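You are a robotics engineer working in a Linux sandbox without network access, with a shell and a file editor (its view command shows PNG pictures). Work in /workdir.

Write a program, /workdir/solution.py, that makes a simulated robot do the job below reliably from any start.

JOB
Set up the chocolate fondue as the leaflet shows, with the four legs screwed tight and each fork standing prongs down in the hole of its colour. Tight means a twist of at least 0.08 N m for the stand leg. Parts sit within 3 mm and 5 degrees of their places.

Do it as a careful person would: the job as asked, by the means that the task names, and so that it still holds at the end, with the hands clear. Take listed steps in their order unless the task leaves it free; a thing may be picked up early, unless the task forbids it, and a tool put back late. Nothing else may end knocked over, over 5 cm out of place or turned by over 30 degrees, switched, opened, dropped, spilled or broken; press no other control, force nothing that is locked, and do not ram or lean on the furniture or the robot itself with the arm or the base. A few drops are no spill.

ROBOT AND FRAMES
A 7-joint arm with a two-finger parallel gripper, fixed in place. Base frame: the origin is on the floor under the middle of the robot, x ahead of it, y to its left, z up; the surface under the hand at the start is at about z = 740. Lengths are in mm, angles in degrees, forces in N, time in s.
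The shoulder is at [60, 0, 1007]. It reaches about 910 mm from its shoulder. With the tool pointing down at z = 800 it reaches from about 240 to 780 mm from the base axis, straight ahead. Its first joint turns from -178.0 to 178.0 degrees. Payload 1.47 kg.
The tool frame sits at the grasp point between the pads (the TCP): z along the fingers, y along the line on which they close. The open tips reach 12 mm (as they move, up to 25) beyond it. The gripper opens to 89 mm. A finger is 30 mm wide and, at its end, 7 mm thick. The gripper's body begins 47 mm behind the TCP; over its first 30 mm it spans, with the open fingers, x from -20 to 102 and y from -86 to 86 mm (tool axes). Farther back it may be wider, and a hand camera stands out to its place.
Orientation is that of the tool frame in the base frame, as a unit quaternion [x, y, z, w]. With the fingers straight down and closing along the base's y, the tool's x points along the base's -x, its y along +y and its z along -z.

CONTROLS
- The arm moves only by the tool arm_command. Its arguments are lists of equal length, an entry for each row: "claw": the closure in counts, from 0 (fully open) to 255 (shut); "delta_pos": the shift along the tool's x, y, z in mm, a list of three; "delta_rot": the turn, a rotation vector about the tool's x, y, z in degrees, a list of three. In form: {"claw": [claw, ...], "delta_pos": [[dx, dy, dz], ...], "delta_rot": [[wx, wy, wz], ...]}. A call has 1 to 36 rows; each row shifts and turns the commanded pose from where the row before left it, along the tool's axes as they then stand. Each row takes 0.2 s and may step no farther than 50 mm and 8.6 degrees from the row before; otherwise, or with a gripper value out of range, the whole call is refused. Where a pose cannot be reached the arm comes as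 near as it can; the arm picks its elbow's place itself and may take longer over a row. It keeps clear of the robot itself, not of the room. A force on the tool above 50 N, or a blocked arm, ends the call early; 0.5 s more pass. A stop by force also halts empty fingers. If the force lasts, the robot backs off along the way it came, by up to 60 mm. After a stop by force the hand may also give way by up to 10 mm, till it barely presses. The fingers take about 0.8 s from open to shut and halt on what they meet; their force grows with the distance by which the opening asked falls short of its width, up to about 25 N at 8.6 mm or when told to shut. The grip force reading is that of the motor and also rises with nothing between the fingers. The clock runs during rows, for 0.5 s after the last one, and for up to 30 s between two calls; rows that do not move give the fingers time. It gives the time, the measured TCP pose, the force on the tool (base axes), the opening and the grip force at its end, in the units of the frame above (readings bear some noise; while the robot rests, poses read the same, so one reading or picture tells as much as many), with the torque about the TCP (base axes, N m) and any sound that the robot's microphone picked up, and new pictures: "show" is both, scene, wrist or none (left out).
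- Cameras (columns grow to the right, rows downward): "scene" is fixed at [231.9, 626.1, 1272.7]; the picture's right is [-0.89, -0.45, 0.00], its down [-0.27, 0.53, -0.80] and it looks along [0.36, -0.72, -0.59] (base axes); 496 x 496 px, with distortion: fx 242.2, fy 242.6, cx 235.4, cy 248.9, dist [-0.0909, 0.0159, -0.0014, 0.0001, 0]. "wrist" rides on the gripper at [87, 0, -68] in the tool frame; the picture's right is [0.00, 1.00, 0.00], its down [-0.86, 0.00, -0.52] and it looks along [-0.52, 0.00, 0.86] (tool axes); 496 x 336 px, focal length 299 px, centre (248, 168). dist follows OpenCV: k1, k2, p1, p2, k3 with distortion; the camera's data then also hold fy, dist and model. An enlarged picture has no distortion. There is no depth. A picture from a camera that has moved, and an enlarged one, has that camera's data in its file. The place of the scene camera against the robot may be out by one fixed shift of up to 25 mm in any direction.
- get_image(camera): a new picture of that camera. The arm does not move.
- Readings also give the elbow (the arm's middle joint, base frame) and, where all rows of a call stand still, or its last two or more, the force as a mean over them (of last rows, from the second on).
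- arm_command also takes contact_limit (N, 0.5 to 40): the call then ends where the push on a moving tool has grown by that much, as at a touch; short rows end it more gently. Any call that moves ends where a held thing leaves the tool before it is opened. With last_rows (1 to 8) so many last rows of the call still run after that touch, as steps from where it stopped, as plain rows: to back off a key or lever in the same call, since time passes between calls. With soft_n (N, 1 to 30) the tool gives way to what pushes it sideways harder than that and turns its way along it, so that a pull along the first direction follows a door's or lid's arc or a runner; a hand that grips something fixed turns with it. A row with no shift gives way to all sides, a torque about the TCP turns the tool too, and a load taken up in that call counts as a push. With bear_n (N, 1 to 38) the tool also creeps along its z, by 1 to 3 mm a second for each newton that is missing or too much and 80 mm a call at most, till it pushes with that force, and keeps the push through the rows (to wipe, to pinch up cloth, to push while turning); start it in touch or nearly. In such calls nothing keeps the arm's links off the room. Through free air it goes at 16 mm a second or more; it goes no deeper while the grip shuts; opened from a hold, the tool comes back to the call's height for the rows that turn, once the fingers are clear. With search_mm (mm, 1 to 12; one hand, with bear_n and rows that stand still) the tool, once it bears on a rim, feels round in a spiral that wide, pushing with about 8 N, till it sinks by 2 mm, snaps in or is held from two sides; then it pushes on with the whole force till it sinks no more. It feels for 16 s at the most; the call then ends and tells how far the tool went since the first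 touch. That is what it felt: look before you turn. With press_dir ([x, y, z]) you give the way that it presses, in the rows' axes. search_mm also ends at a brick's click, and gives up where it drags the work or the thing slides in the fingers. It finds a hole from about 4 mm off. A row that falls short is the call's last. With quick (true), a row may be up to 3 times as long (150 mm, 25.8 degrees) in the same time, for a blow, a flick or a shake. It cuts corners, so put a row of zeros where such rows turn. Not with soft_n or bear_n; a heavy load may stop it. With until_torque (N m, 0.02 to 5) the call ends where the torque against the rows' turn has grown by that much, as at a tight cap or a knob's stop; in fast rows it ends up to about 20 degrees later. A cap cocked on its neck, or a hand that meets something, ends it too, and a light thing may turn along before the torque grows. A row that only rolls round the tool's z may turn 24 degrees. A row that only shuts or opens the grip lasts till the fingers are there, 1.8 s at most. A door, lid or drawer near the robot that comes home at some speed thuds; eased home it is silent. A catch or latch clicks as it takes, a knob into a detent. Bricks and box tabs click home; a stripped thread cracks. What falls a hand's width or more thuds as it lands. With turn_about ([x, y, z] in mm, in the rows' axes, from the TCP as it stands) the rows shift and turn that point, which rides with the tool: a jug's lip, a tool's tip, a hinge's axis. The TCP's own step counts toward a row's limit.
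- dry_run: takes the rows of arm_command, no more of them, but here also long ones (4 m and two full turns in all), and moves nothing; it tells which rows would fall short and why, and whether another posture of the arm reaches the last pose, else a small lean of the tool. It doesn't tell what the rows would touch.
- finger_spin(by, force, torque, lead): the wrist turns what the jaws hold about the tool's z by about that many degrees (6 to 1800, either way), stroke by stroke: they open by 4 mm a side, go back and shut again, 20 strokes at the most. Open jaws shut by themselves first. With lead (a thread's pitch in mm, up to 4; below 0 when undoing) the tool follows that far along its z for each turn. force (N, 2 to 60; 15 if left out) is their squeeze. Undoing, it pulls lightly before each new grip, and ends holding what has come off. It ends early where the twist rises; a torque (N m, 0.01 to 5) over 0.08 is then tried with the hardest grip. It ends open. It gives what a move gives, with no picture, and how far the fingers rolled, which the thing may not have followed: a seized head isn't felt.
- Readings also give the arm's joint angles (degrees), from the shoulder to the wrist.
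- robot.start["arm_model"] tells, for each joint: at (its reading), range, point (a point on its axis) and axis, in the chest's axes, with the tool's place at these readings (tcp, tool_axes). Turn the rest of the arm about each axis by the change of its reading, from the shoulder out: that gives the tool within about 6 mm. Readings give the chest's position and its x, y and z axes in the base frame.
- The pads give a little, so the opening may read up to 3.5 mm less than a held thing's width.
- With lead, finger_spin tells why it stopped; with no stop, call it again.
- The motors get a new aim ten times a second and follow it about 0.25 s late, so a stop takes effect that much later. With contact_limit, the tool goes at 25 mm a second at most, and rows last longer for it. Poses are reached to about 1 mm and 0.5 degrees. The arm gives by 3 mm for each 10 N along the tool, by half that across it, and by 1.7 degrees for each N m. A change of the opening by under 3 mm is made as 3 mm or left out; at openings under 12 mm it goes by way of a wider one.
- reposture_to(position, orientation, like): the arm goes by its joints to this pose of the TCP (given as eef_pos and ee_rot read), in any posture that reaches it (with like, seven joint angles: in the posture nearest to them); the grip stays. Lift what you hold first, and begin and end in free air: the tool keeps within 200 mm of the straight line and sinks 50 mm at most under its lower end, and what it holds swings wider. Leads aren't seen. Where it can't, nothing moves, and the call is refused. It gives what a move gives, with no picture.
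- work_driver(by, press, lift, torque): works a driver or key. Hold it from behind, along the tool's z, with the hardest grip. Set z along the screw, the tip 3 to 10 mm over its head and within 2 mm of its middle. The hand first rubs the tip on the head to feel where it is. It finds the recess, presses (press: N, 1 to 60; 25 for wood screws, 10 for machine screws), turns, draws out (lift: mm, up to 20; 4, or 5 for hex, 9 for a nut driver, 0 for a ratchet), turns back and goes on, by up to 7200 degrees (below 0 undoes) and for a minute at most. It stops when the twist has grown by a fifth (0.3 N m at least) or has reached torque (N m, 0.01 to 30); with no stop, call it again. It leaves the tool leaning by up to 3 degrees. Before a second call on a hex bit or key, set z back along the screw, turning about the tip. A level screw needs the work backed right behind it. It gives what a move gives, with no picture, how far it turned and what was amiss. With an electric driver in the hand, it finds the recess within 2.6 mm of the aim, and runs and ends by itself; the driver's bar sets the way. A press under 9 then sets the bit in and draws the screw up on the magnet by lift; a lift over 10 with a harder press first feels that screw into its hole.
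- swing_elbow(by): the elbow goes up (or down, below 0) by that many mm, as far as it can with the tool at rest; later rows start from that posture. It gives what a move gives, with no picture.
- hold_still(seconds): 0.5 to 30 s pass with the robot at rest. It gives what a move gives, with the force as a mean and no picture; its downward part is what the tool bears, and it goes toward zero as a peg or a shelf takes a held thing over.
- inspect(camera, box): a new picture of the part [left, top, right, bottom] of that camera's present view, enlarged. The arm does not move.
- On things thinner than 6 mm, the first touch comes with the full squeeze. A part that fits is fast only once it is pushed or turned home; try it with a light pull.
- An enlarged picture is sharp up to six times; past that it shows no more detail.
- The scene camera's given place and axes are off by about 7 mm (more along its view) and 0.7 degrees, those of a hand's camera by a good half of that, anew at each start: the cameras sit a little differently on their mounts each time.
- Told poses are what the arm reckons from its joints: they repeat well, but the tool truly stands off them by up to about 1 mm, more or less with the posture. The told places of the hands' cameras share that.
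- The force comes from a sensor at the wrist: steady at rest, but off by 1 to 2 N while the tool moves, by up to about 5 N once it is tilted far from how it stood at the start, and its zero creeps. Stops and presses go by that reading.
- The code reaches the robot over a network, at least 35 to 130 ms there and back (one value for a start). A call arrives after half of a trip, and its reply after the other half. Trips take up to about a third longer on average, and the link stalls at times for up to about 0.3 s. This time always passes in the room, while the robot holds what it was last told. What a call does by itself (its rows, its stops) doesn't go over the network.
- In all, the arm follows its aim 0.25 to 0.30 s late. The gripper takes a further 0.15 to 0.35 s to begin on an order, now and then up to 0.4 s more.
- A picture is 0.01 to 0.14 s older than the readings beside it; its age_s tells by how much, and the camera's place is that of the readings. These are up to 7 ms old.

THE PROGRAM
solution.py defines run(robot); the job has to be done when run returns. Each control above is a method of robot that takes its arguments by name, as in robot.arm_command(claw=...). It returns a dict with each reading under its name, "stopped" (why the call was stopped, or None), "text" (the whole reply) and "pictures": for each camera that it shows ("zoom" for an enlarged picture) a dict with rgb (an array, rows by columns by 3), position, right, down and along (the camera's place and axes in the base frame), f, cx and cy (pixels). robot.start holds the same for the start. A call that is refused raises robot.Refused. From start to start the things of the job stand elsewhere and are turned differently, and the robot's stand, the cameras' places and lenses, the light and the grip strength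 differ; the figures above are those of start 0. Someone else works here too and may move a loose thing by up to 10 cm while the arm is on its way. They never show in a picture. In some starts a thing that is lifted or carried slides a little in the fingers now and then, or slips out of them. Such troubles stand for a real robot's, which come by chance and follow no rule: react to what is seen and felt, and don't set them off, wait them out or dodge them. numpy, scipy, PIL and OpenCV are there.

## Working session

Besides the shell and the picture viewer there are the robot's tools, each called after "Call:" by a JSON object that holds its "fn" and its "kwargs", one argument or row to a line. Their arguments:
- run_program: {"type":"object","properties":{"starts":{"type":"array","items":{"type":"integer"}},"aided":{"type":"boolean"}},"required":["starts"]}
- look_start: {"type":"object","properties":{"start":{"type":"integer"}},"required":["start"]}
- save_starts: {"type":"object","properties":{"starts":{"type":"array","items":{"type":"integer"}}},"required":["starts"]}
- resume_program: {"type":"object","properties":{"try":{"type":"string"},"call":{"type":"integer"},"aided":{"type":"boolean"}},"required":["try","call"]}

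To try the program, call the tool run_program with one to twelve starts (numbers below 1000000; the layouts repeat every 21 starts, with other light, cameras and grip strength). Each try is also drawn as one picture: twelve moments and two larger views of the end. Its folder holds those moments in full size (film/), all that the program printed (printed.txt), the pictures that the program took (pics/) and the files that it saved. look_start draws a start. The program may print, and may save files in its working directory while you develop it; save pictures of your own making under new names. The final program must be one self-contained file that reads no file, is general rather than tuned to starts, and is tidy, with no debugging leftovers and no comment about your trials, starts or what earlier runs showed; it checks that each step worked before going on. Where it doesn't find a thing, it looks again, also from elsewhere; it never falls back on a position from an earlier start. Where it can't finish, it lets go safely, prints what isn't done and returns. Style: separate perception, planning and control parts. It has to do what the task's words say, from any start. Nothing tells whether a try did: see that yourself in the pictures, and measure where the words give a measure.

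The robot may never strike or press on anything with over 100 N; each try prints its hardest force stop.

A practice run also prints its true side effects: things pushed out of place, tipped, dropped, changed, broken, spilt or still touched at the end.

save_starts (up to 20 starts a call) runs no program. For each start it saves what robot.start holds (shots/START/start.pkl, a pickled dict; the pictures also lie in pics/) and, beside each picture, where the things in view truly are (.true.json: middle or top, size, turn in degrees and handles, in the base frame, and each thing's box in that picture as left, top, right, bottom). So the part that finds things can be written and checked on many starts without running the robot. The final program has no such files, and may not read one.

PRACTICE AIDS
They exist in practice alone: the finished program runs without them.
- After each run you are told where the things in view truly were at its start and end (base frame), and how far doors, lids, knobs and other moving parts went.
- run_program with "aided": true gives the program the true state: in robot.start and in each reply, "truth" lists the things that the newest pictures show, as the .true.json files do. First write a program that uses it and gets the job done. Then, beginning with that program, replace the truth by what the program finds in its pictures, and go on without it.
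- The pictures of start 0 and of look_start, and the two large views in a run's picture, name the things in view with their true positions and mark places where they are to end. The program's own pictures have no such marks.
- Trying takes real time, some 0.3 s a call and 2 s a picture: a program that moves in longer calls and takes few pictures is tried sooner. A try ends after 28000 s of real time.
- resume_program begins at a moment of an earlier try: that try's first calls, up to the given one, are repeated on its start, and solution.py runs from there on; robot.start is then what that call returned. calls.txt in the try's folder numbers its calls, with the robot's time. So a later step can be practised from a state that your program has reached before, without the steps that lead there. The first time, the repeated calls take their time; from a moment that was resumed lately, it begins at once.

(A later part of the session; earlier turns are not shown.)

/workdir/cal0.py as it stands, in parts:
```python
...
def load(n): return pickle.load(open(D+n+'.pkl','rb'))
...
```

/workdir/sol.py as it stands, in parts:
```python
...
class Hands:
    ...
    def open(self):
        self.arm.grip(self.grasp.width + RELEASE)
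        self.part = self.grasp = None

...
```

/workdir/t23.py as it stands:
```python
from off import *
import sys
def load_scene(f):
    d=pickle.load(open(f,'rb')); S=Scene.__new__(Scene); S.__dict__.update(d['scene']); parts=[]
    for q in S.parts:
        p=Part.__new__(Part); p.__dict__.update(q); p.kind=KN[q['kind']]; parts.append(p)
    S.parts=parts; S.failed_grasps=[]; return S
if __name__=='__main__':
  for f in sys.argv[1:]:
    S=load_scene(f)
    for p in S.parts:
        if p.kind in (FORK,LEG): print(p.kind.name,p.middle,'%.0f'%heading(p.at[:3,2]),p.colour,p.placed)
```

```bash
cd /workdir && awk '$1>=740' runs/025_start3003/log.txt | grep -v "reposture True\|above\|measure.* ok" | sed 's/  */ /g; s/\[ /[/g' | cut -c1-330 | head -70
```

```text
 744 1170.8 gripped w16.0 [0.2 0.1 0.2] [0.3 -0. -0.3] 0.60 v172
 748 1180.8 DROP leg row 19/20 from [406.4 -332.3 794.8] low 15 tilt0 0 w16.0
 748 1180.8 TROUBLE forced drop | ['fill', 'install', 'put_down', 'put_down', 'bring', 'follow'] [412.8 -351.5 818.5] w16.0
 754 1186.6 in_hand w16.0 [7.2 -1.3 13.6] [0.6 1.5 -0.5] -0.10 0.56 v174 
 759 1193.2 lowered -0.2 touch [-70. 52. 28. 72. -3. 97. 30.]
 771 1210.3 track [-0. -0.] 0.04 s0.52 n508 v176
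 775 1215.0 plan leg c20 w16 h46 ln90 sk0 cam+0 tilt0 END [-44. 8. -0. 122. 0. 50. 0.] cpu 230
 787 1231.5 gripped w16.0 [-0.1 -0.3 0. ] [0. 0. 0.] 0.32 v180
 787 1231.5 NO LOW ROUTE
 790 1242.8 in_hand w15.6 [-6.7 0.4 14.5] [-0.2 7.6 -0. ] 0.05 0.29 v181 
 791 1242.8 track [-0.3 0.3] 0.03 s0.50 n322 v182
 796 1248.8 lowered 26.1 touch [1. 42. 1. 70. 0. 76. 2.]
 797 1254.6 > arm_command {'bear_n': 5, 'search_mm': 4} | mean force: [-1.19, 0.74, 4.28] ; ft_torque: [-0.11, -0.1, 0.04] ; gripper_width: 15.6 ; the tool went since the first touch: [0.6, 0.1, 0.0] ; stopped in row 3: it sank and bears again, or is held from two sides; the commanded pose is now the measured one
 797 1254.6 settled [0.6 0. 0.1]
 800 1256.4 in_hand w15.6 [1.3 -0.6 18.2] [0.4 8.3 -0. ] 0.02 0.27 v183 
 801 1256.4 track [-0.3 0. ] -0.01 s0.43 n324 v184
 811 1267.3 lowered 6.9 touch [2. 56. 1. 45. -0. 94. 2.]
 812 1284.5 > arm_command {'bear_n': 5, 'search_mm': 4} | mean force: [-0.75, 0.0, 3.87] ; ft_torque: [-0.08, 0.18, 0.04] ; gripper_width: 15.6 ; the tool went since the first touch: [1.5, 0.2, -0.4]
 812 1284.5 settled [1.3 0.3 -0.1]
 813 1285.4 TROUBLE the back left leg does not go in | ['fill', 'install', 'seat', 'insert'] [692.2 20.4 885.6] w15.6
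 817 1292.2 NO LOW ROUTE
 820 1299.6 in_hand w15.6 [2.7 -0.4 4. ] [0.1 13.9 -0. ] 0.03 0.22 v186 
 823 1306.1 lowered -9.1 FREE [-32. 40. -16. 83. 8. 89. -6.]
 829 1314.9 measure leg NO -0.00 L-0.01 [406.1 -332.7 779.8] moved [0. 0. 0.] 0.0 v187
 833 1321.8 track [0.5 -0.3] -0.00 s0.50 n506 v188
 834 1322.8 STATE search
 846 1338.4 searchviews ['v189', 'v190', 'v191', 'v192']
 858 1367.3 examined leg 0.61 [412.5 -374.1 749.4] tilt91 ['v193', 'v194', 'v195', 'v196'] 
 858 1367.3 SEARCHED leg [406.1 -332.7 779.8] [412.5 -374.1 749.4] tilt91 cpu 255
 858 1367.3 FOUND leg (array([412.5, -374.1, 749.4]), 'tilt91', '', '')
 864 1376.0 plan leg c33 w16 h46 ln30 sk0 cam+1 tilt60 table [-60. 46. 2. 73. 16. 88. 31.] cpu 259
 868 1386.8 plan leg c33 w16 h46 ln30 sk0 cam+1 tilt60 table [-60. 48. 2. 69. 17. 89. 31.] cpu 263
 881 1407.1 gripped w16.0 [-2.4 0.3 1.5] [0.1 -0. 0.2] 0.72 v201
 882 1412.6 > arm_command {} | mean force: [-0.64, 0.68, 1.35] ; ft_torque: [0.04, 0.03, 0.02] ; gripper_width: 0.0 ; stopped in row 19: the held thing left the tool; the commanded pose is now the measured one
 882 1412.6 TROUBLE the arm was stopped: stopped in row 19: the held thing left the tool; the commanded pose is now the measured one | ['fill', 'install', 'put_down', 'put_down', 'bring', 'follow', 'follow'] [429.1 -391.5 817.7] w0.0
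 893 1426.7 track [0. -0.2] -0.02 s0.51 n508 v203
 894 1427.7 STATE search
 908 1446.1 searchviews ['v204', 'v205', 'v206', 'v207']
 920 1479.1 examined leg 0.53 [440.7 -426.4 779.8] tilt0 ['v208', 'v209', 'v210', 'v211'] 
 920 1479.1 SEARCHED leg [443.6 -407.5 795.8] [440.7 -426.4 779.8] tilt0 cpu 285
 925 1482.9 plan leg c21 w16 h46 ln90 sk0 cam+0 tilt0 END [-49. 24. 1. 100. -0. 56. -3.] cpu 286
 943 1506.8 gripped w16.0 [-0.1 -0. -0. ] [0. 0. 0.] 0.40 v216
 943 1506.8 NO LOW ROUTE
 944 1516.6 > arm_command {} | ft_torque: [-0.04, -0.08, 0.01] ; gripper_width: 15.6 ; stops so far: 1, the hardest at 50 N ; stopped in row 34: the force on the tool passed its limit at 50 N (the readings are from after the stop); the commanded pose is now the measured one
 944 1516.6 TROUBLE the arm was stopped: stopped in row 34: the force on the tool passed its limit at 50 N (the readings are from after the stop); the commanded pose is now the measured one | ['fill', 'install', 'seat', 'insert', 'bring', 'follow', 'follow'] [683.6 20.9 900.2] w15.6
 950 1525.6 in_hand w15.6 [0.1 0. -4.8] [-0. -17. 0.] 0.06 0.46 v218 
 960 1540.2 lowered -7.4 FREE [-48. 24. -0. 122. 3. 18. -6.]
 970 1556.3 track [0.2 0.1] 0.05 s0.51 n507 v220
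 975 1561.2 plan leg c21 w16 h46 ln90 sk0 cam+0 tilt0 END [-49. 25. 1. 99. -0. 57. -3.] cpu 291
 988 1578.7 gripped w15.6 [-0.3 -0.1 -0. ] [0. 0. 0.] 0.36 v225
 988 1578.7 NO LOW ROUTE
 989 1588.6 > arm_command {} | ft_torque: [-0.09, -0.16, 0.02] ; gripper_width: 15.6 ; stops so far: 2, the hardest at 50 N ; stopped in row 34: the force on the tool passed its limit at 50 N (the readings are from after the stop); the commanded pose is now the measured one
 989 1588.6 TROUBLE the arm was stopped: stopped in row 34: the force on the tool passed its limit at 50 N (the readings are from after the stop); the commanded pose is now the measured one | ['fill', 'install', 'seat', 'insert', 'bring', 'follow', 'follow'] [682.2 21.4 877.7] w15.6
 995 1597.7 in_hand w15.6 [-0. -0.3 0.9] [-0. -0. -0.] 0.05 0.13 v227 
1001 1607.0 lowered -8.9 FREE [-49. 31. 1. 102. -0. 46. -3.]
1007 1615.2 measure leg NO -0.07 L-0.03 [443. -429.3 779.8] moved [0. 0. 0.] 0.0 v228
1011 1622.7 track [0.1 -0.3] 0.01 s0.52 n507 v229
1012 1623.8 STATE search
1024 1639.9 searchviews ['v230', 'v231', 'v232', 'v233']
1038 1671.4 examined leg 0.51 [466. -436.1 748.9] tilt92 ['v234', 'v235', 'v236', 'v237'] 
1038 1671.4 SEARCHED leg [443. -429.3 779.8] [466. -436.1 748.9] tilt92 cpu 312
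1043 1676.0 plan leg c48 w16 h62 ln10 sk0 cam+1 tilt80 table [-40. 50. -4. 63. -2. 78. -27.] cpu 315
1056 1697.0 gripped w16.0 [-1.4 -0.7 0.3] [-0.1 0. -0.4] 0.35 v242
1059 1704.1 in_hand w16.0 [1.3 -0. -0.2] [0. -0. 0.3] 0.24 0.34 v243 
1065 1713.0 lowered -1.2 touch [-98. 69. 39. 78. 34. 83. -129.]
1071 1724.0 plan leg c20 w16 h46 ln90 sk0 cam+0 tilt0 END [-47. 22. 0. 102. -0. 56. -0.] cpu 317
1089 1747.8 gripped w16.0 [-0.5 0. -0. ] [0. 0. 0.] 0.38 v246
1089 1747.8 NO LOW ROUTE
1092 1759.1 in_hand w15.6 [-0.5 0.4 10.1] [-0.3 1.3 -0. ] 0.15 0.37 v247 
1093 1759.1 track [-0.4 0.4] 0.09 s0.51 n322 v248
```

```bash
cd /workdir && awk '$1>=505 && $1<=745' runs/025_start3003/log.txt | grep -v "reposture True\|above\|measure.* ok" | sed 's/  */ /g; s/\[ /[/g' | cut -c1-230 | head -50; ls runs/025_start3003 | grep trouble; cat sv.py
```

```text
 515 798.6 gripped w7.6 [-0.3 0. -0.1] [-0. -0. 0.] 0.42 v126
 519 806.7 DROP pot row 3/13 from [453.5 -110. 785.1] low 14 tilt0 20 (array([-19.5, -45. , 33. ]), 'tilt', 12, [724.0, 822.0]) w7.6
 519 806.7 TROUBLE forced drop | ['dry', 'install', 'put_down', 'put_down', 'bring', 'follow'] [490.3 -120.5 825.6] w7.6
 525 813.3 in_hand w7.6 [-4.4 0.1 10.4] [-0.3 -5.6 0. ] -0.01 0.42 v128 T[ue pot [5.4 -3.4 -3.9] y-87.0 t1]
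 530 819.0 lowered 4.2 touch [-4. 1. -15. 146. -3. 27. 24.]
 540 833.8 track [-0.1 -0.1] 0.02 s0.51 n515 v130
 547 838.2 plan leg c57 w16 h62 ln10 sk0 cam+1 tilt80 table [-40. 52. -0. 60. 11. 76. 49.] cpu 179
 565 868.5 gripped w16.0 [-1.6 0.5 0.4] [0. -0. 0.] 0.37 v137
 568 877.5 in_hand w16.0 [1.6 -0.3 -0.3] [0. -0. 0.1] 0.20 0.45 v138 
 576 888.6 lowered -0.9 touch [-106. 87. 67. 87. 0. 73. -110.]
 584 903.1 plan leg c2 w16 h46 ln90 sk0 cam+0 tilt0 END [-35. 18. -0. 108. 0. 54. 0.] cpu 182
 600 922.6 gripped w16.0 [-0.3 -0.8 -0. ] [0. 0. 0.] 0.33 v141
 604 930.7 DROP leg row 9/21 from [638.1 -163.7 826.1] low 46 tilt0 0 w0.0
 604 930.7 TROUBLE forced drop | ['dry', 'install', 'seat', 'insert', 'bring', 'follow'] [651.3 -116.7 881.7] w0.0
 613 941.9 track [0.3 0.2] 0.04 s0.50 n515 v143
 614 942.9 STATE search
 626 956.7 searchviews ['v144', 'v145', 'v146', 'v147']
 640 995.1 examined leg 0.57 [614.9 -146.3 771.5] tilt92 B ['v148', 'v149', 'v150', 'v151'] 
 640 995.1 SEARCHED leg [651.2 -116.4 849.8] [614.9 -146.3 771.5] tilt92 B cpu 207
 640 995.1 FOUND leg (array([614.9, -146.3, 771.5]), 'tilt92', 'B', '')
 647 1000.0 plan leg c90 w16 h47 ln20 sk0 cam+1 tilt70 table [-13. 14. 5. 123. -37. 32. -86.] cpu 214
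 663 1029.5 gripped w16.0 [2.5 -1.9 -1.3] [-0.1 0. -0.1] 0.13 v158
 666 1037.5 in_hand w16.0 [-5.9 1.3 2.1] [0. -0. 0.] 0.11 0.46 v159 
 676 1049.5 lowered -0.5 touch [-77. 50. 21. 96. 50. 76. -140.]
 682 1060.0 plan leg c3 w16 h46 ln90 sk0 cam+0 tilt0 END [-34. 18. -1. 108. 1. 54. 0.] cpu 217
 700 1083.7 gripped w16.0 [-0. -0.3 -0. ] [0. 0. 0.] 0.33 v162
 703 1091.0 in_hand w16.0 [-0. -0.5 0.8] [-0.5 -0. -0. ] 0.33 0.38 v163 
 704 1091.0 track [-0.7 0.1] 0.07 s0.50 n281 v164
 712 1101.1 lowered 6.7 touch [-6. 35. 9. 89. -6. 56. 6.]
 713 1111.7 > arm_command {'bear_n': 5, 'search_mm': 4} | mean force: [-0.46, 1.35, 3.51] ; ft_torque: [-0.06, -0.18, 0.01] ; gripper_width: 16.0 ; the tool went since the first touch: [-4.0, 1.0, -6.3] ; stopped in row 3: it sank
 713 1111.7 settled [-4. 1.3 -6.2]
 714 1128.7 > finger_spin {'by': 200, 'lead': 1.0, 'torque': 0.16} | mean force: [-1.07, 1.02, 0.14] ; ft_torque: [-0.09, -0.09, 0.01] ; gripper_width: 25.3 ; fingers rolled: 200.0 ; strokes: 3
 714 1128.7 spun [4.4 -0.2 -0.6] [0. 35. 3. 89. -3. 56. 24.]
 722 1137.5 track [0.2 1.1] 0.07 s0.52 n508 v165
 723 1137.5 on_seat leg [0.6 -0. 4.1] [-0. -0.1 -0. ] 0.69 ['v166', 'v167'] 
 724 1138.8 STATE ==== back left leg
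 729 1143.7 plan leg c45 w16 h44 ln50 sk0 cam-1 tilt40 table [-19. 46. -6. 88. -62. 57. 123.] cpu 224
 744 1170.8 gripped w16.0 [0.2 0.1 0.2] [0.3 -0. -0.3] 0.60 v172
v009_trouble.pkl
v024_trouble.pkl
v043_trouble.pkl
v063_trouble.pkl
v080_trouble.pkl
v127_trouble.pkl
v142_trouble.pkl
v173_trouble.pkl
v185_trouble.pkl
v202_trouble.pkl
v217_trouble.pkl
v226_trouble.pkl
v251_trouble.pkl
v476_trouble.pkl
v484_trouble.pkl
from off import *
import sys
cols,sc=int(sys.argv[1]),float(sys.argv[2]); ims=[]
for f in sys.argv[3:]:
    v=kv(f); im=draw(v,[] if os.environ.get('RAW') else [(outline_of(n,t),t) for n,t in v.items],sc=sc); cv2.putText(im,os.path.basename(f)[1:-4],(2,12),0,.45,(0,255,255)); ims.append(im)
tile(ims,cols)
```

```bash
cd /workdir && RAW=1 python3 sv.py 3 1 runs/025_start3003/v{185,217,226,251}_trouble.pkl runs/025_start3003/v252_held.pkl runs/025_start3003/v248_board.pkl; awk '$1>=1093 && $1<=1135' runs/025_start3003/log.txt | grep -v "reposture True\|above\|measure.* ok" | sed 's/  */ /g; s/\[ /[/g' | cut -c1-330 | head -20
```

```text
1093 1759.1 track [-0.4 0.4] 0.09 s0.51 n322 v248
1098 1765.0 lowered 27.9 touch [-10. 35. 16. 85. -10. 63. 7.]
1099 1771.6 > arm_command {'bear_n': 5, 'search_mm': 4} | mean force: [-1.32, 0.12, 4.16] ; ft_torque: [-0.13, -0.17, 0.03] ; gripper_width: 15.6 ; the tool went since the first touch: [-0.5, -0.2, -0.2] ; stops so far: 2, the hardest at 50 N ; stopped in row 3: it sank and bears again, or is held from two sides; the commanded p
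1099 1771.6 settled [-0.4 -0.1 -0.2]
1102 1773.4 in_hand w15.6 [4.6 -1. 15.9] [-0.1 1.9 -0. ] -0.06 0.24 v249 
1103 1773.4 track [-0.2 0.3] -0.01 s0.51 n310 v250
1108 1779.4 lowered 11.0 touch [-9. 36. 15. 83. -9. 65. 7.]
1109 1785.0 > arm_command {'bear_n': 5, 'search_mm': 4} | mean force: [-0.8, 1.12, 4.36] ; ft_torque: [-0.14, -0.16, 0.04] ; gripper_width: 15.6 ; the tool went since the first touch: [-0.6, 0.2, -0.2] ; stops so far: 2, the hardest at 50 N ; stopped in row 3: it sank and bears again, or is held from two sides; the commanded pos
1109 1785.0 settled [-0.5 0.3 -0.1]
1110 1785.8 TROUBLE the back left leg does not go in | ['fill', 'install', 'seat', 'insert'] [669.3 22.4 874.5] w15.6
1116 1794.9 in_hand w15.6 [0. 0.4 2.5] [-0.2 0. 0. ] 0.19 0.29 v252 
1121 1800.6 lowered 36.1 touch [-35. 20. -0. 105. 1. 58. -1.]
1127 1808.6 measure leg NO 0.12 L0.02 [503.7 -308.6 779.8] moved [0. 0. 0.] 0.0 v253
1131 1815.2 track LOST v254
```

View /workdir/v/a.png

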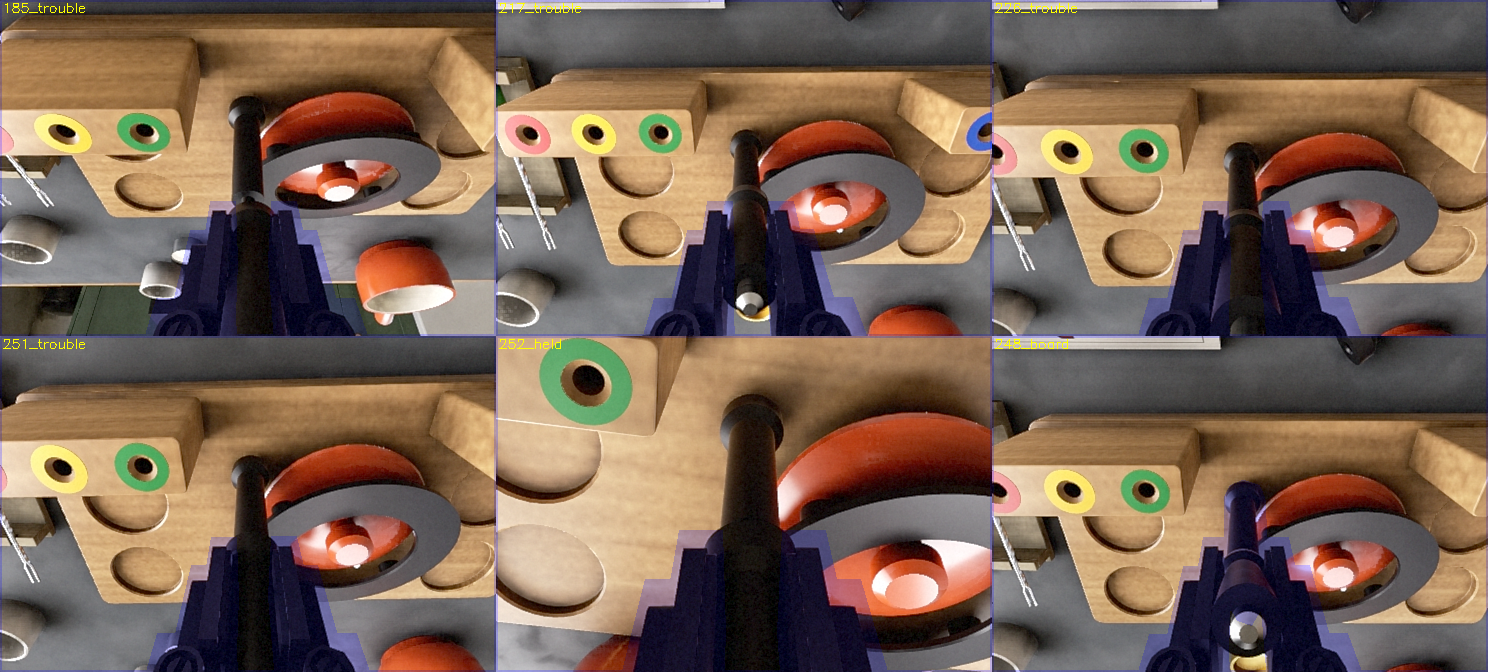

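```bash
cd /workdir && f() { awk -v a=$2 -v b=$3 '$1>=a && $1<=b' runs/025_start$1/log.txt | grep -v "reposture True\|above\|measure.* ok" | sed 's/  */ /g; s/\[ /[/g' | cut -c1-${4:-230}; }; f 3004 620 760 | head -32; echo; f 3005 530 900 170| head -40
```

```text
 622 988.0 DROP leg row 12/20 from [-23. 575.9 792.9] low 12 tilt0 24 w17.2
 622 988.0 TROUBLE forced drop | ['dry', 'install', 'put_down', 'put_down', 'bring', 'follow'] [-38.2 560.3 821.8] w17.2
 628 994.4 in_hand w16.5 [4. -0.3 6.5] [0. -11.7 0.1] 0.03 0.20 v124 
 633 1000.2 lowered 25.8 touch [140. 59. -19. 81. -50. 93. 138.]
 639 1012.4 measure leg NO -0.02 L-0.01 [-21.6 533.8 779.8] moved [0. 0. 0.] 0.0 v125
 643 1020.8 track [0. -0.4] -0.03 s0.51 n505 v126
 644 1021.9 STATE search
 658 1043.8 searchviews ['v127', 'v128', 'v129', 'v130']
 672 1084.4 examined leg 0.51 [-59.8 508.7 748.1] tilt92 ['v131', 'v132', 'v133', 'v134'] 
 672 1084.4 SEARCHED leg [-21.6 533.8 779.8] [-59.8 508.7 748.1] tilt92 cpu 190
 672 1084.4 FOUND leg (array([-59.8, 508.7, 748.1]), 'tilt92', '', '')
 673 1087.2 STATE ==== back left leg
 677 1090.6 plan leg c47 w16 h44 ln50 sk0 cam-1 tilt40 table [123. 30. 10. 113. -62. 70. 142.] cpu 196
 680 1099.4 REFUSED reposture_to it found no way there; nothing moved
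 680 1099.4 reposture False [-129.3 467.5 1110.8] [-33. -39. -13. 38. 52. -48. -111.]
 682 1102.1 REFUSED reposture_to it found no way there; nothing moved
 682 1102.1 reposture False [-129.3 467.5 1110.8] [-123. -28. -13. 19. 52. -8. -110.]
 682 1102.1 TROUBLE the arm can't change its posture | ['fill', 'install', 'approach', 'go', 'take_posture'] [429.8 -0.7 1099.8] w28.0
 690 1111.3 track [0.1 -0.3] 0.02 s0.50 n506 v138
 694 1117.5 plan leg c47 w16 h44 ln50 sk0 cam-1 tilt40 table [123. 30. 10. 113. -62. 70. 142.] cpu 203
 697 1127.0 REFUSED reposture_to it found no way there; nothing moved
 697 1127.0 reposture False [-129.3 467.5 1110.8] [-65. -46. 13. 40. 78. -45. -130.]
 699 1129.8 REFUSED reposture_to it found no way there; nothing moved
 699 1129.8 reposture False [-129.3 467.5 1110.8] [-123. -28. -12. 19. 52. -8. -110.]
 699 1129.8 TROUBLE the arm can't change its posture | ['fill', 'install', 'approach', 'go', 'take_posture'] [430.3 1.7 1100.1] w28.0
 707 1140.0 track [-0.3 -0. ] -0.00 s0.51 n506 v142
 711 1146.2 plan leg c47 w16 h44 ln50 sk0 cam-1 tilt40 table [123. 30. 10. 113. -62. 70. 142.] cpu 209
 714 1154.9 REFUSED reposture_to it found no way there; nothing moved
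 714 1154.9 reposture False [-129.3 467.5 1110.8] [-66. -45. 14. 39. 78. -44. -130.]
 716 1156.9 REFUSED reposture_to it found no way there; nothing moved
 716 1156.9 reposture False [-129.3 467.5 1110.8] [-123. -28. -13. 18. 52. -8. -110.]
 716 1156.9 TROUBLE the arm can't change its posture | ['fill', 'install', 'approach', 'go', 'take_posture'] [430. -1.9 1100. ] w28.5

 532 878.7 DROP leg row 15/19 from [694.1 70.8 829. ] low 49 tilt0 0 w0.0
 532 878.7 TROUBLE forced drop | ['dry', 'install', 'seat', 'insert', 'bring', 'follow'] [694.3 69.9 857.3] w0.0
 543 893.5 track [0.2 0.2] 0.01 s0.51 n510 v123
 544 894.7 STATE search
 556 908.9 searchviews ['v124', 'v125', 'v126', 'v127']
 572 951.7 examined leg 0.09 [754.6 23. 754.2] tilt90 B ['v128', 'v129', 'v130', 'v131'] 
 586 972.7 examined leg 0.17 [640.9 271.3 765. ] tilt88 B ['v132', 'v133', 'v134', 'v135'] T[e fork [4.1 6.7 -1. ] y-84.0 t90]
 600 993.0 examined leg 0.16 [676.7 306.1 761.9] tilt81 B ['v136', 'v137', 'v138', 'v139'] T[e fork [-35.7 9.9 2.1] y-84.0 t90]
 614 1015.6 examined leg 0.06 [695.7 -161.5 792.3] tilt60 ['v140', 'v141', 'v142', 'v143'] 
 652 1103.3 examined leg 0.11 [551.8 -79.2 756. ] tilt88 B ['v152', 'v153', 'v154', 'v155'] 
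 666 1126.7 examined leg 0.24 [662. 447.4 764. ] tilt84 B ['v156', 'v157', 'v158', 'v159'] T[e fork [-32. -17.4 0. ] y-84.0 t90]
 680 1148.7 examined leg 0.00 [755.1 101. 744.1] tilt70 B ['v160', 'v161', 'v162', 'v163'] 
 694 1170.1 examined leg 0.10 [677.8 300.1 769.9] tilt98 B ['v164', 'v165', 'v166', 'v167'] T[e fork [-32.8 -22.1 -5.9] y-84.0 t90]
 732 1261.4 examined leg 0.23 [665.7 420.6 757.8] tilt80 B ['v176', 'v177', 'v178', 'v179'] T[e fork [-35.7 9.4 6.2] y-84.0 t90]
 746 1283.8 examined leg 0.00 [771.4 23.4 747.9] tilt86 ['v180', 'v181', 'v182', 'v183'] 
 758 1301.8 examined leg 0.17 [660.9 457.2 765.5] tilt85 B ['v184', 'v185', 'v186', 'v187'] T[e fork [-34.9 10.8 -1.5] y-84.0 t90]
 774 1326.2 examined leg 0.12 [673.8 335.6 765.1] tilt90 B ['v188', 'v189', 'v190', 'v191'] T[e fork [-32.8 -19.6 -1.1] y-84.0 t90]
 812 1417.9 examined leg 0.08 [467.6 6. 750.5] tilt95 B ['v200', 'v201', 'v202', 'v203'] T[ue pot [1.4 -32. 20.5] y-138.0 t1] T[g dish [1.4 36. 5.5] y-47.0 t0]
 828 1446.5 examined leg 0.00 [742.2 276.6 810.3] tilt89 B ['v204', 'v205', 'v206', 'v207'] 
 842 1467.8 examined leg 0.00 [757. 52.9 747.7] tilt84 ['v208', 'v209', 'v210', 'v211'] 
 856 1489.8 examined leg 0.16 [570.7 431.4 751.8] tilt90 B ['v212', 'v213', 'v214', 'v215'] 
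 856 1489.8 SEARCHED leg [694.5 70.6 825. ] NOTHING cpu 405
 856 1489.8 FOUND leg NOTHING
 862 1498.9 plan leg c46 w16 h46 ln30 sk0 cam+1 tilt60 table [-62. 54. 4. 61. 22. 87. 47.] cpu 409
 874 1523.8 gripped w16.1 [-0.5 -0.9 0.3] [-0.4 0. -0.6] 0.61 v221
 877 1532.0 in_hand w16.1 [-0.7 0.1 0.4] [0.1 0. 0.1] 0.48 0.53 v222 
 883 1540.9 lowered 0.9 touch [-109. 44. 33. 149. -54. -44. -22.]
 891 1556.5 plan leg c3 w16 h46 ln90 sk0 cam+0 tilt0 END [-45. 8. 1. 122. -0. 50. -0.] cpu 413
```

```bash
cd /workdir && RAW=1 python3 sv.py 3 1 runs/025_start3005/v{122,123,124,125,126,127}_*.pkl; python3 - <<'E'
import pickle,glob
for n in (120,122,124,128,150,200,221):
  for f in glob.glob('/workdir/runs/025_start3005/v%03d_*.pkl'%n):
    print(n,[(t['name'][-8:],t['centre'],t['tilt']) for t in pickle.load(open(f,'rb'))['truth'] if any(k in t['name'] for k in ('leg','lid','ring'))])
E
```

```text
120 [('pot ring', [578.0, 15.0, 767.0], 21), (' pot lid', [654.0, 31.0, 783.0], 0)]
122 [('pot ring', [578.0, 15.0, 767.0], 21), (' pot lid', [654.0, 31.0, 783.0], 0)]
124 [('pot ring', [578.0, 15.0, 767.0], 21), (' pot lid', [654.0, 31.0, 783.0], 0)]
128 [('pot ring', [578.0, 15.0, 767.0], 21), (' pot lid', [654.0, 31.0, 783.0], 0)]
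150 [('pot ring', [578.0, 15.0, 767.0], 21), (' pot lid', [654.0, 31.0, 783.0], 0)]
200 [('pot ring', [578.0, 15.0, 767.0], 21), (' pot lid', [654.0, 31.0, 783.0], 0)]
221 [('pot ring', [578.0, 15.0, 767.0], 21), (' pot lid', [654.0, 31.0, 783.0], 0)]
```

View /workdir/v/a.png

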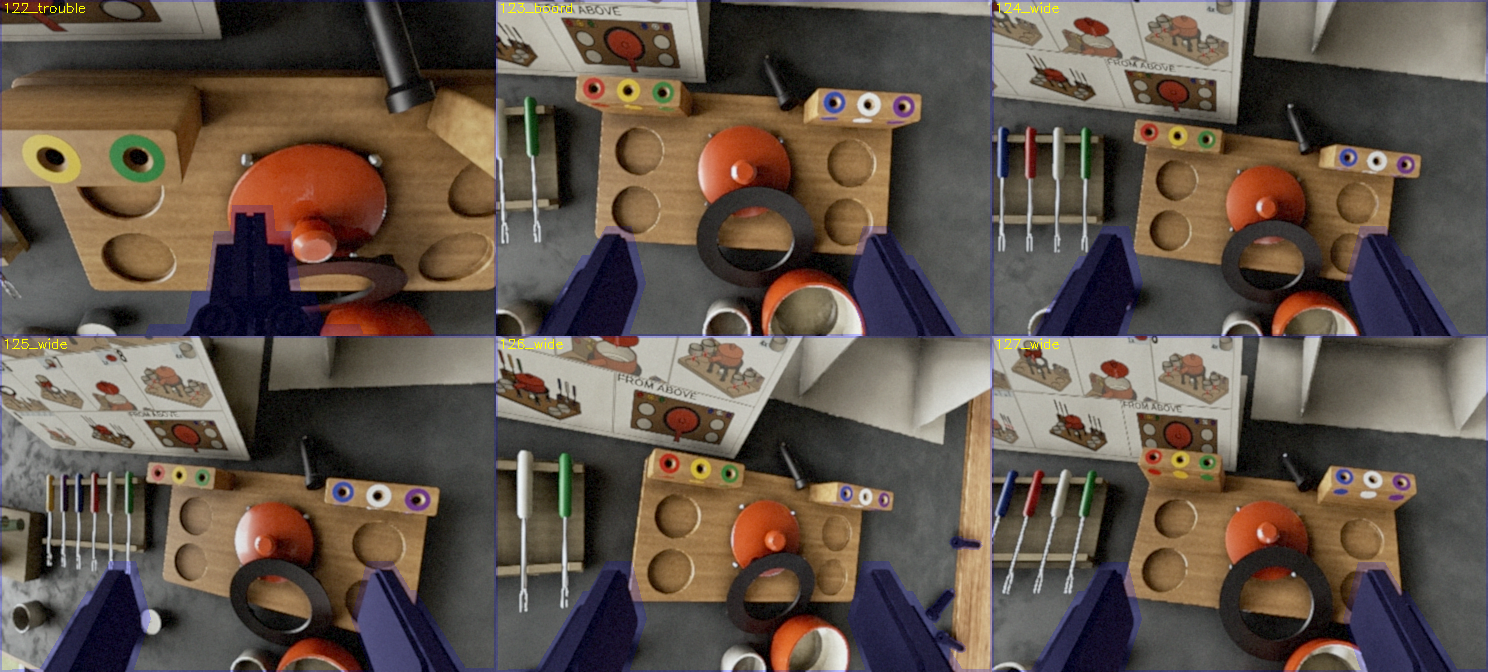

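```bash
cd /workdir && cat src/27_strays.py; cat t47.py
```

```text
# ======================================================================================
# Perception: parts that have fallen and may lie any way
# ======================================================================================

FLOORS = TABLE + np.array([0, SEAT_FLOOR, BOARD_TOP])
POT_GRIP = Outline().sides((8, 58), (9.0, 11.5), 16, POT_HANDLE).end(64, 7, True, at=POT_HANDLE)


@dataclass
class Fall:
    """How to scan for a fallen part."""

    cue: Outline            # edges that look the same however it is spun about its axis
    pivot: float            # where on its axis they are
    patches: list
    tilts: tuple

    def poses(self, height, tilt):
        """The ways in which the part may lie at this tilt, with its pivot at this height."""
        yaws = np.arange(0, 360, 360.0 if not tilt else 5.0 if min(self.tilts) else 18.0)
        return shift(z=height) @ turn(Z, yaws) @ turn(Y, tilt) @ shift(z=-self.pivot)


def core(height):
    return Z * height + 7 * np.vstack([np.eye(3), -np.eye(3)])


TILTS = (0, 20, 32, 44, 56, 70, 88)
FALLS = {LEG: Fall(LEG.outline, 40, LEG.patches, (90,)),
         FORK: Fall(HANDLE_CUE, 135, HANDLE_PATCH, (90,)),
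         HOLDER: Fall(HOLDER.outline, 14, [(core(8), is_yellowish)], TILTS[:4]),
         TEA_LIGHT: Fall(TEA_LIGHT.outline, 16, [(core(16), is_plain)], TILTS[:5]),
         RING: Fall(RING.outline, 13, RING.patches, TILTS[:5]),
         POT: Fall(POT_MOUTH, 61, POT.patches[:1], TILTS[:6]),
         LID: Fall(LID.outline, 8, LID.patches, TILTS[:5]),
         DISH: Fall(DISH.outline, 28, DISH.patches[:1], TILTS)}


def has_tint(colour):
    return lambda rgb: is_dyed(rgb) & (np.linalg.norm(tint(rgb) - tint(colour), axis=-1) < 0.6)


def lie_alike(kind, a, b):
    """Whether a part's axis lies about the same at both poses."""
    return np.linalg.norm(apply(a, kind.box * Z) - apply(b, kind.box * Z), axis=1).max() < 8


def in_depth(views, kind, start):
    """The pose that looks like start in the first view, and fits the others as well."""
    fall = FALLS[kind]
    pivot = apply(start, fall.pivot * Z)
    sight = unit(pivot - views[0].eye)
    hinge = unit(np.cross(sight, start[:3, 2] + 0.001 * X))
    if kind.is_rod:
        rise, swing = grid(np.arange(4, 150, 3.0) + TABLE - pivot[2], span(45, 5))
    else:
        rise, swing = grid(span(24, 3), span(120, 6))
    poses = pose(position=np.outer(rise / sight[2], sight) + pivot) @ turn(hinge, swing) @ shift(*-pivot) @ start
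    poses = poses[kind.is_rod | (angle_between(poses[:, :3, 2], Z) < max(fall.tilts) + 12)]
    at = best_of(views, fall.cue, poses, 1.5 if kind.is_rod else 2.0)
    along, yaw = grid(span(24, 2), (0, 180))
    poses = at @ shift(z=fall.pivot + along) @ turn(X, yaw) @ shift(z=-fall.pivot)
    return poses[np.argmax(merit(views, kind, poses, 1.5))] if kind.is_rod else at


def meeting_point(eyes, points, weights):
    """Where the lines of sight from these eyes to these points come nearest to each other."""
    sights = unit(points - eyes)
    across = weights[:, None, None] * (np.eye(3) - sights[:, :, None] * sights[:, None]) + 0.002 * np.eye(3)
    return np.linalg.solve(across.sum(0), (across @ points[..., None]).sum(0))[:, 0]


def handle_match(view, poses):
    """How well a view shows the handle of a pot at these poses."""
    spots, test = POT.patches[-1]
    return score([view], POT_GRIP, poses, 1.0, least=1) * test(sample(view.rgb, view.project(apply(poses, spots)))).mean(-1)


def fit_freely(views, kind, at, paces, tilts=(0, -1, 1, -2, 2)):
    """The likeness and the pose of a part that lies near this pose, shifted and tilted in any way.

    It is placed in each view by itself, since the arm stands a little off its told poses.
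    """
    pivot, eyes = FALLS[kind].pivot, np.array([view.eye for view in views])
    outline = POT_MOUTH if kind is POT else kind.outline_at(at)
    back = shift(z=-pivot)
    lever = np.linalg.norm(outline.edges(back, 1e5 * X)[0], axis=1).max()
    rotation, spots = pose(at[:3, :3]), np.tile(apply(at, pivot * Z), (len(views), 1))
    for pace in paces:
        rolls, pitches = np.degrees(2 * pace / lever) * np.array(grid(tilts, tilts))
        offsets = np.column_stack(grid(span(2, 1), span(2, 1))) * pace
        for _ in range(3):
            turned = rotation @ turn(X, rolls) @ turn(Y, pitches)
            places = [spot + offsets @ view.camera[:3, :2].T for view, spot in zip(views, spots)]
            matches = np.array([score([view], outline, pose(position=place) @ turned[:, None] @ back, 0.4 + 0.8 * pace)
                                for view, place in zip(views, places)])
            best = np.argmax(matches.max(2).sum(0))
            rotation, spots = turned[best], np.array([p[m.argmax()] for p, m in zip(places, matches[:, best])])
            if not best:
                break
        middle = meeting_point(eyes, spots, np.maximum(matches[:, best].max(1), 0) ** 2)
        sights = unit(spots - eyes)
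        spots = eyes + sights * dot(middle - eyes, sights)[:, None]
    poses = shift(*spots.T) @ rotation @ back
    if kind is POT:
        spins = turn(Z, np.arange(0, 360, 1.5))
        poses = poses @ spins[np.argmax(sum(handle_match(view, at @ spins) for view, at in zip(views, poses)))]
    sure = [merit([view], kind, at, 0.5 + paces[-1]) for view, at in zip(views, poses)]
    return float(np.mean(sure / (1 + np.sum((spots - middle) ** 2, 1) / 25))), shift(*middle - spots[0]) @ poses[0]


def fallen_parts(views, kind, scene, heights, colour=None):
    """(likeness, pose) for the ways in which a fallen part that the first view shows may lie, the surest first."""
    fall, starts, kept = FALLS[kind], [], []
    patches = fall.patches if colour is None else [(fall.patches[0][0], has_tint(colour))]
    for height, tilt in itertools.product(TABLE + np.array((25,) if kind.is_rod else heights), fall.tilts):
        starts += scan(views[0], fall.cue, patches, fall.poses(height, tilt), height, 0.1, depth=99)[:30 if kind.is_rod else 3]
    if kind.is_rod:
        starts = [(merit(views[:1], kind, at, 1.5), at) for at in (first_guess(views[:1], kind, t) for _, t in starts)]
    found = [in_depth(views, kind, start) for _, start in surest(starts)[:10 if kind.is_rod else 40]]
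    for _, at in surest((merit(views, kind, at, 1.5), at) for at in found if scene.could_rest(kind, at, 9)):
        if not any(lie_alike(kind, at, other) for other in kept):
            kept.append(at)
    return surest(fit_freely(views, kind, at, (1.5, 0.7)) for at in kept[:8])


def identified(views, kind, start, scene):
    """The likeness of a part near start in close views from different sides, and that part as it lies."""
    paces = (1, 0.5, 0.25)
    starts = [start] if kind.is_rod and upright(start) else [start, in_depth(views, kind, start)]
    sure, at = surest(fit_freely(views, kind, t, paces) for t in starts)[0]
    pivot = apply(at, FALLS[kind].pivot * Z)
    part = Part(kind, at, colour_of(views[0], kind, at), scene.floor_under(pivot), askew=not kind.is_rod)
    for floor in FLOORS if upright(at) and kind is not FORK else ():
        if abs(floor + FALLS[kind].pivot - pivot[2]) < 9:
            better, level = fit_freely(views, kind, frame(Z, at[:3, 0], np.r_[pivot[:2], floor]), paces, tilts=(0,))
            if better > 0.92 * sure and abs(level[2, 3] - floor) < 3:
                sure, part = max(sure, better), Part(kind, shift(z=floor - level[2, 3]) @ level, part.colour, floor,
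                                                     askew=floor > TABLE and kind is RING)
    return sure * scene.could_rest(kind, part.at, 7), part


def leads(views, kind, scene, colour, aim=None):
    """Poses at which a missing part may lie, the likeliest first.

    The views look down side by side or else all at the point `aim`, the first from straight above.
    """
    def fitting(finds):
        finds = [(sure, at) for sure, at in finds if sure > 0.12
                 and (colour is None or any(has_tint(colour)(colour_of(view, kind, at)) for view in views))]
        return surest((sure * (1 if aim is None else np.exp(-np.linalg.norm((apply(at, kind.middle) - aim)[:2]) / 500)), at)
                      for sure, at in finds)

    scanned = views if aim is None or kind is LEG else views[:1]
    usual = [(sure, part.at) for sure, part in find_parts(scanned, kind, scene, FLOORS[::2], 0.12)]
    yield from (at for sure, at in fitting(usual)[:2] if sure > 0.35)
    others = [on_seat(views, FORK, scene.board @ shift(x, y, FORK_FOOT))[::-1] for x, y in HOLES if kind is FORK]
    for view in views if aim is None else views[:1]:
        nearest = sorted(views, key=lambda other: np.linalg.norm(other.eye - view.eye))[:3 if aim is None else 4]
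        others += fallen_parts(nearest, kind, scene, (15, 45) if aim is None else (15, 45, 80, 120, 155), colour)
    yield from (at for _, at in fitting(usual + others))
# re-run the searches of a run offline: wide views -> leads, exam views -> identified
from off import *
from t23 import load_scene
import re,sys
for d in sys.argv[2:]:
    d='runs/'+d+'/'; L=open(d+'log.txt').read().split('\n'); F=lambda n:kv(glob.glob(d+n+'_*')[0])
    for i,l in enumerate(L):
        if 'STATE search' not in l: continue
        call=int(l.split()[0]); S=load_scene(d+'s%d.state'%call); j=next((j for j in range(i,len(L)) if 'SEARCHED' in L[j]),None)
        if j is None: continue
        k=KN[re.search(r'SEARCHED ([a-z ]+?) [\[N]',L[j]).group(1)]
        if sys.argv[1]!='all' and k.name not in sys.argv[1].split(','): continue
        out=[]
        for m in L[i:j]:
            if 'examined' in m and len(out)<3:
                V=[F(n) for n in re.findall(r"'(v\d+)'",m)]; s,p=identified(V,k,V[0].items[0][1],S)
                T=[t for t in V[0].truth if k.name.split()[-1] in t['name'] and not any(np.linalg.norm(q.middle-t['centre'])<6 for q in S.parts if q.kind is k)]
                e=min([np.linalg.norm(p.middle-t['centre']) for t in T]+[999]); out.append('%s>%.2f e%.0f'%(re.search(r' (\d\.\d\d) ',m).group(1),s,e))
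        print(d[-4:-1],call,k.name[-6:],' | '.join(out),flush=True)
```

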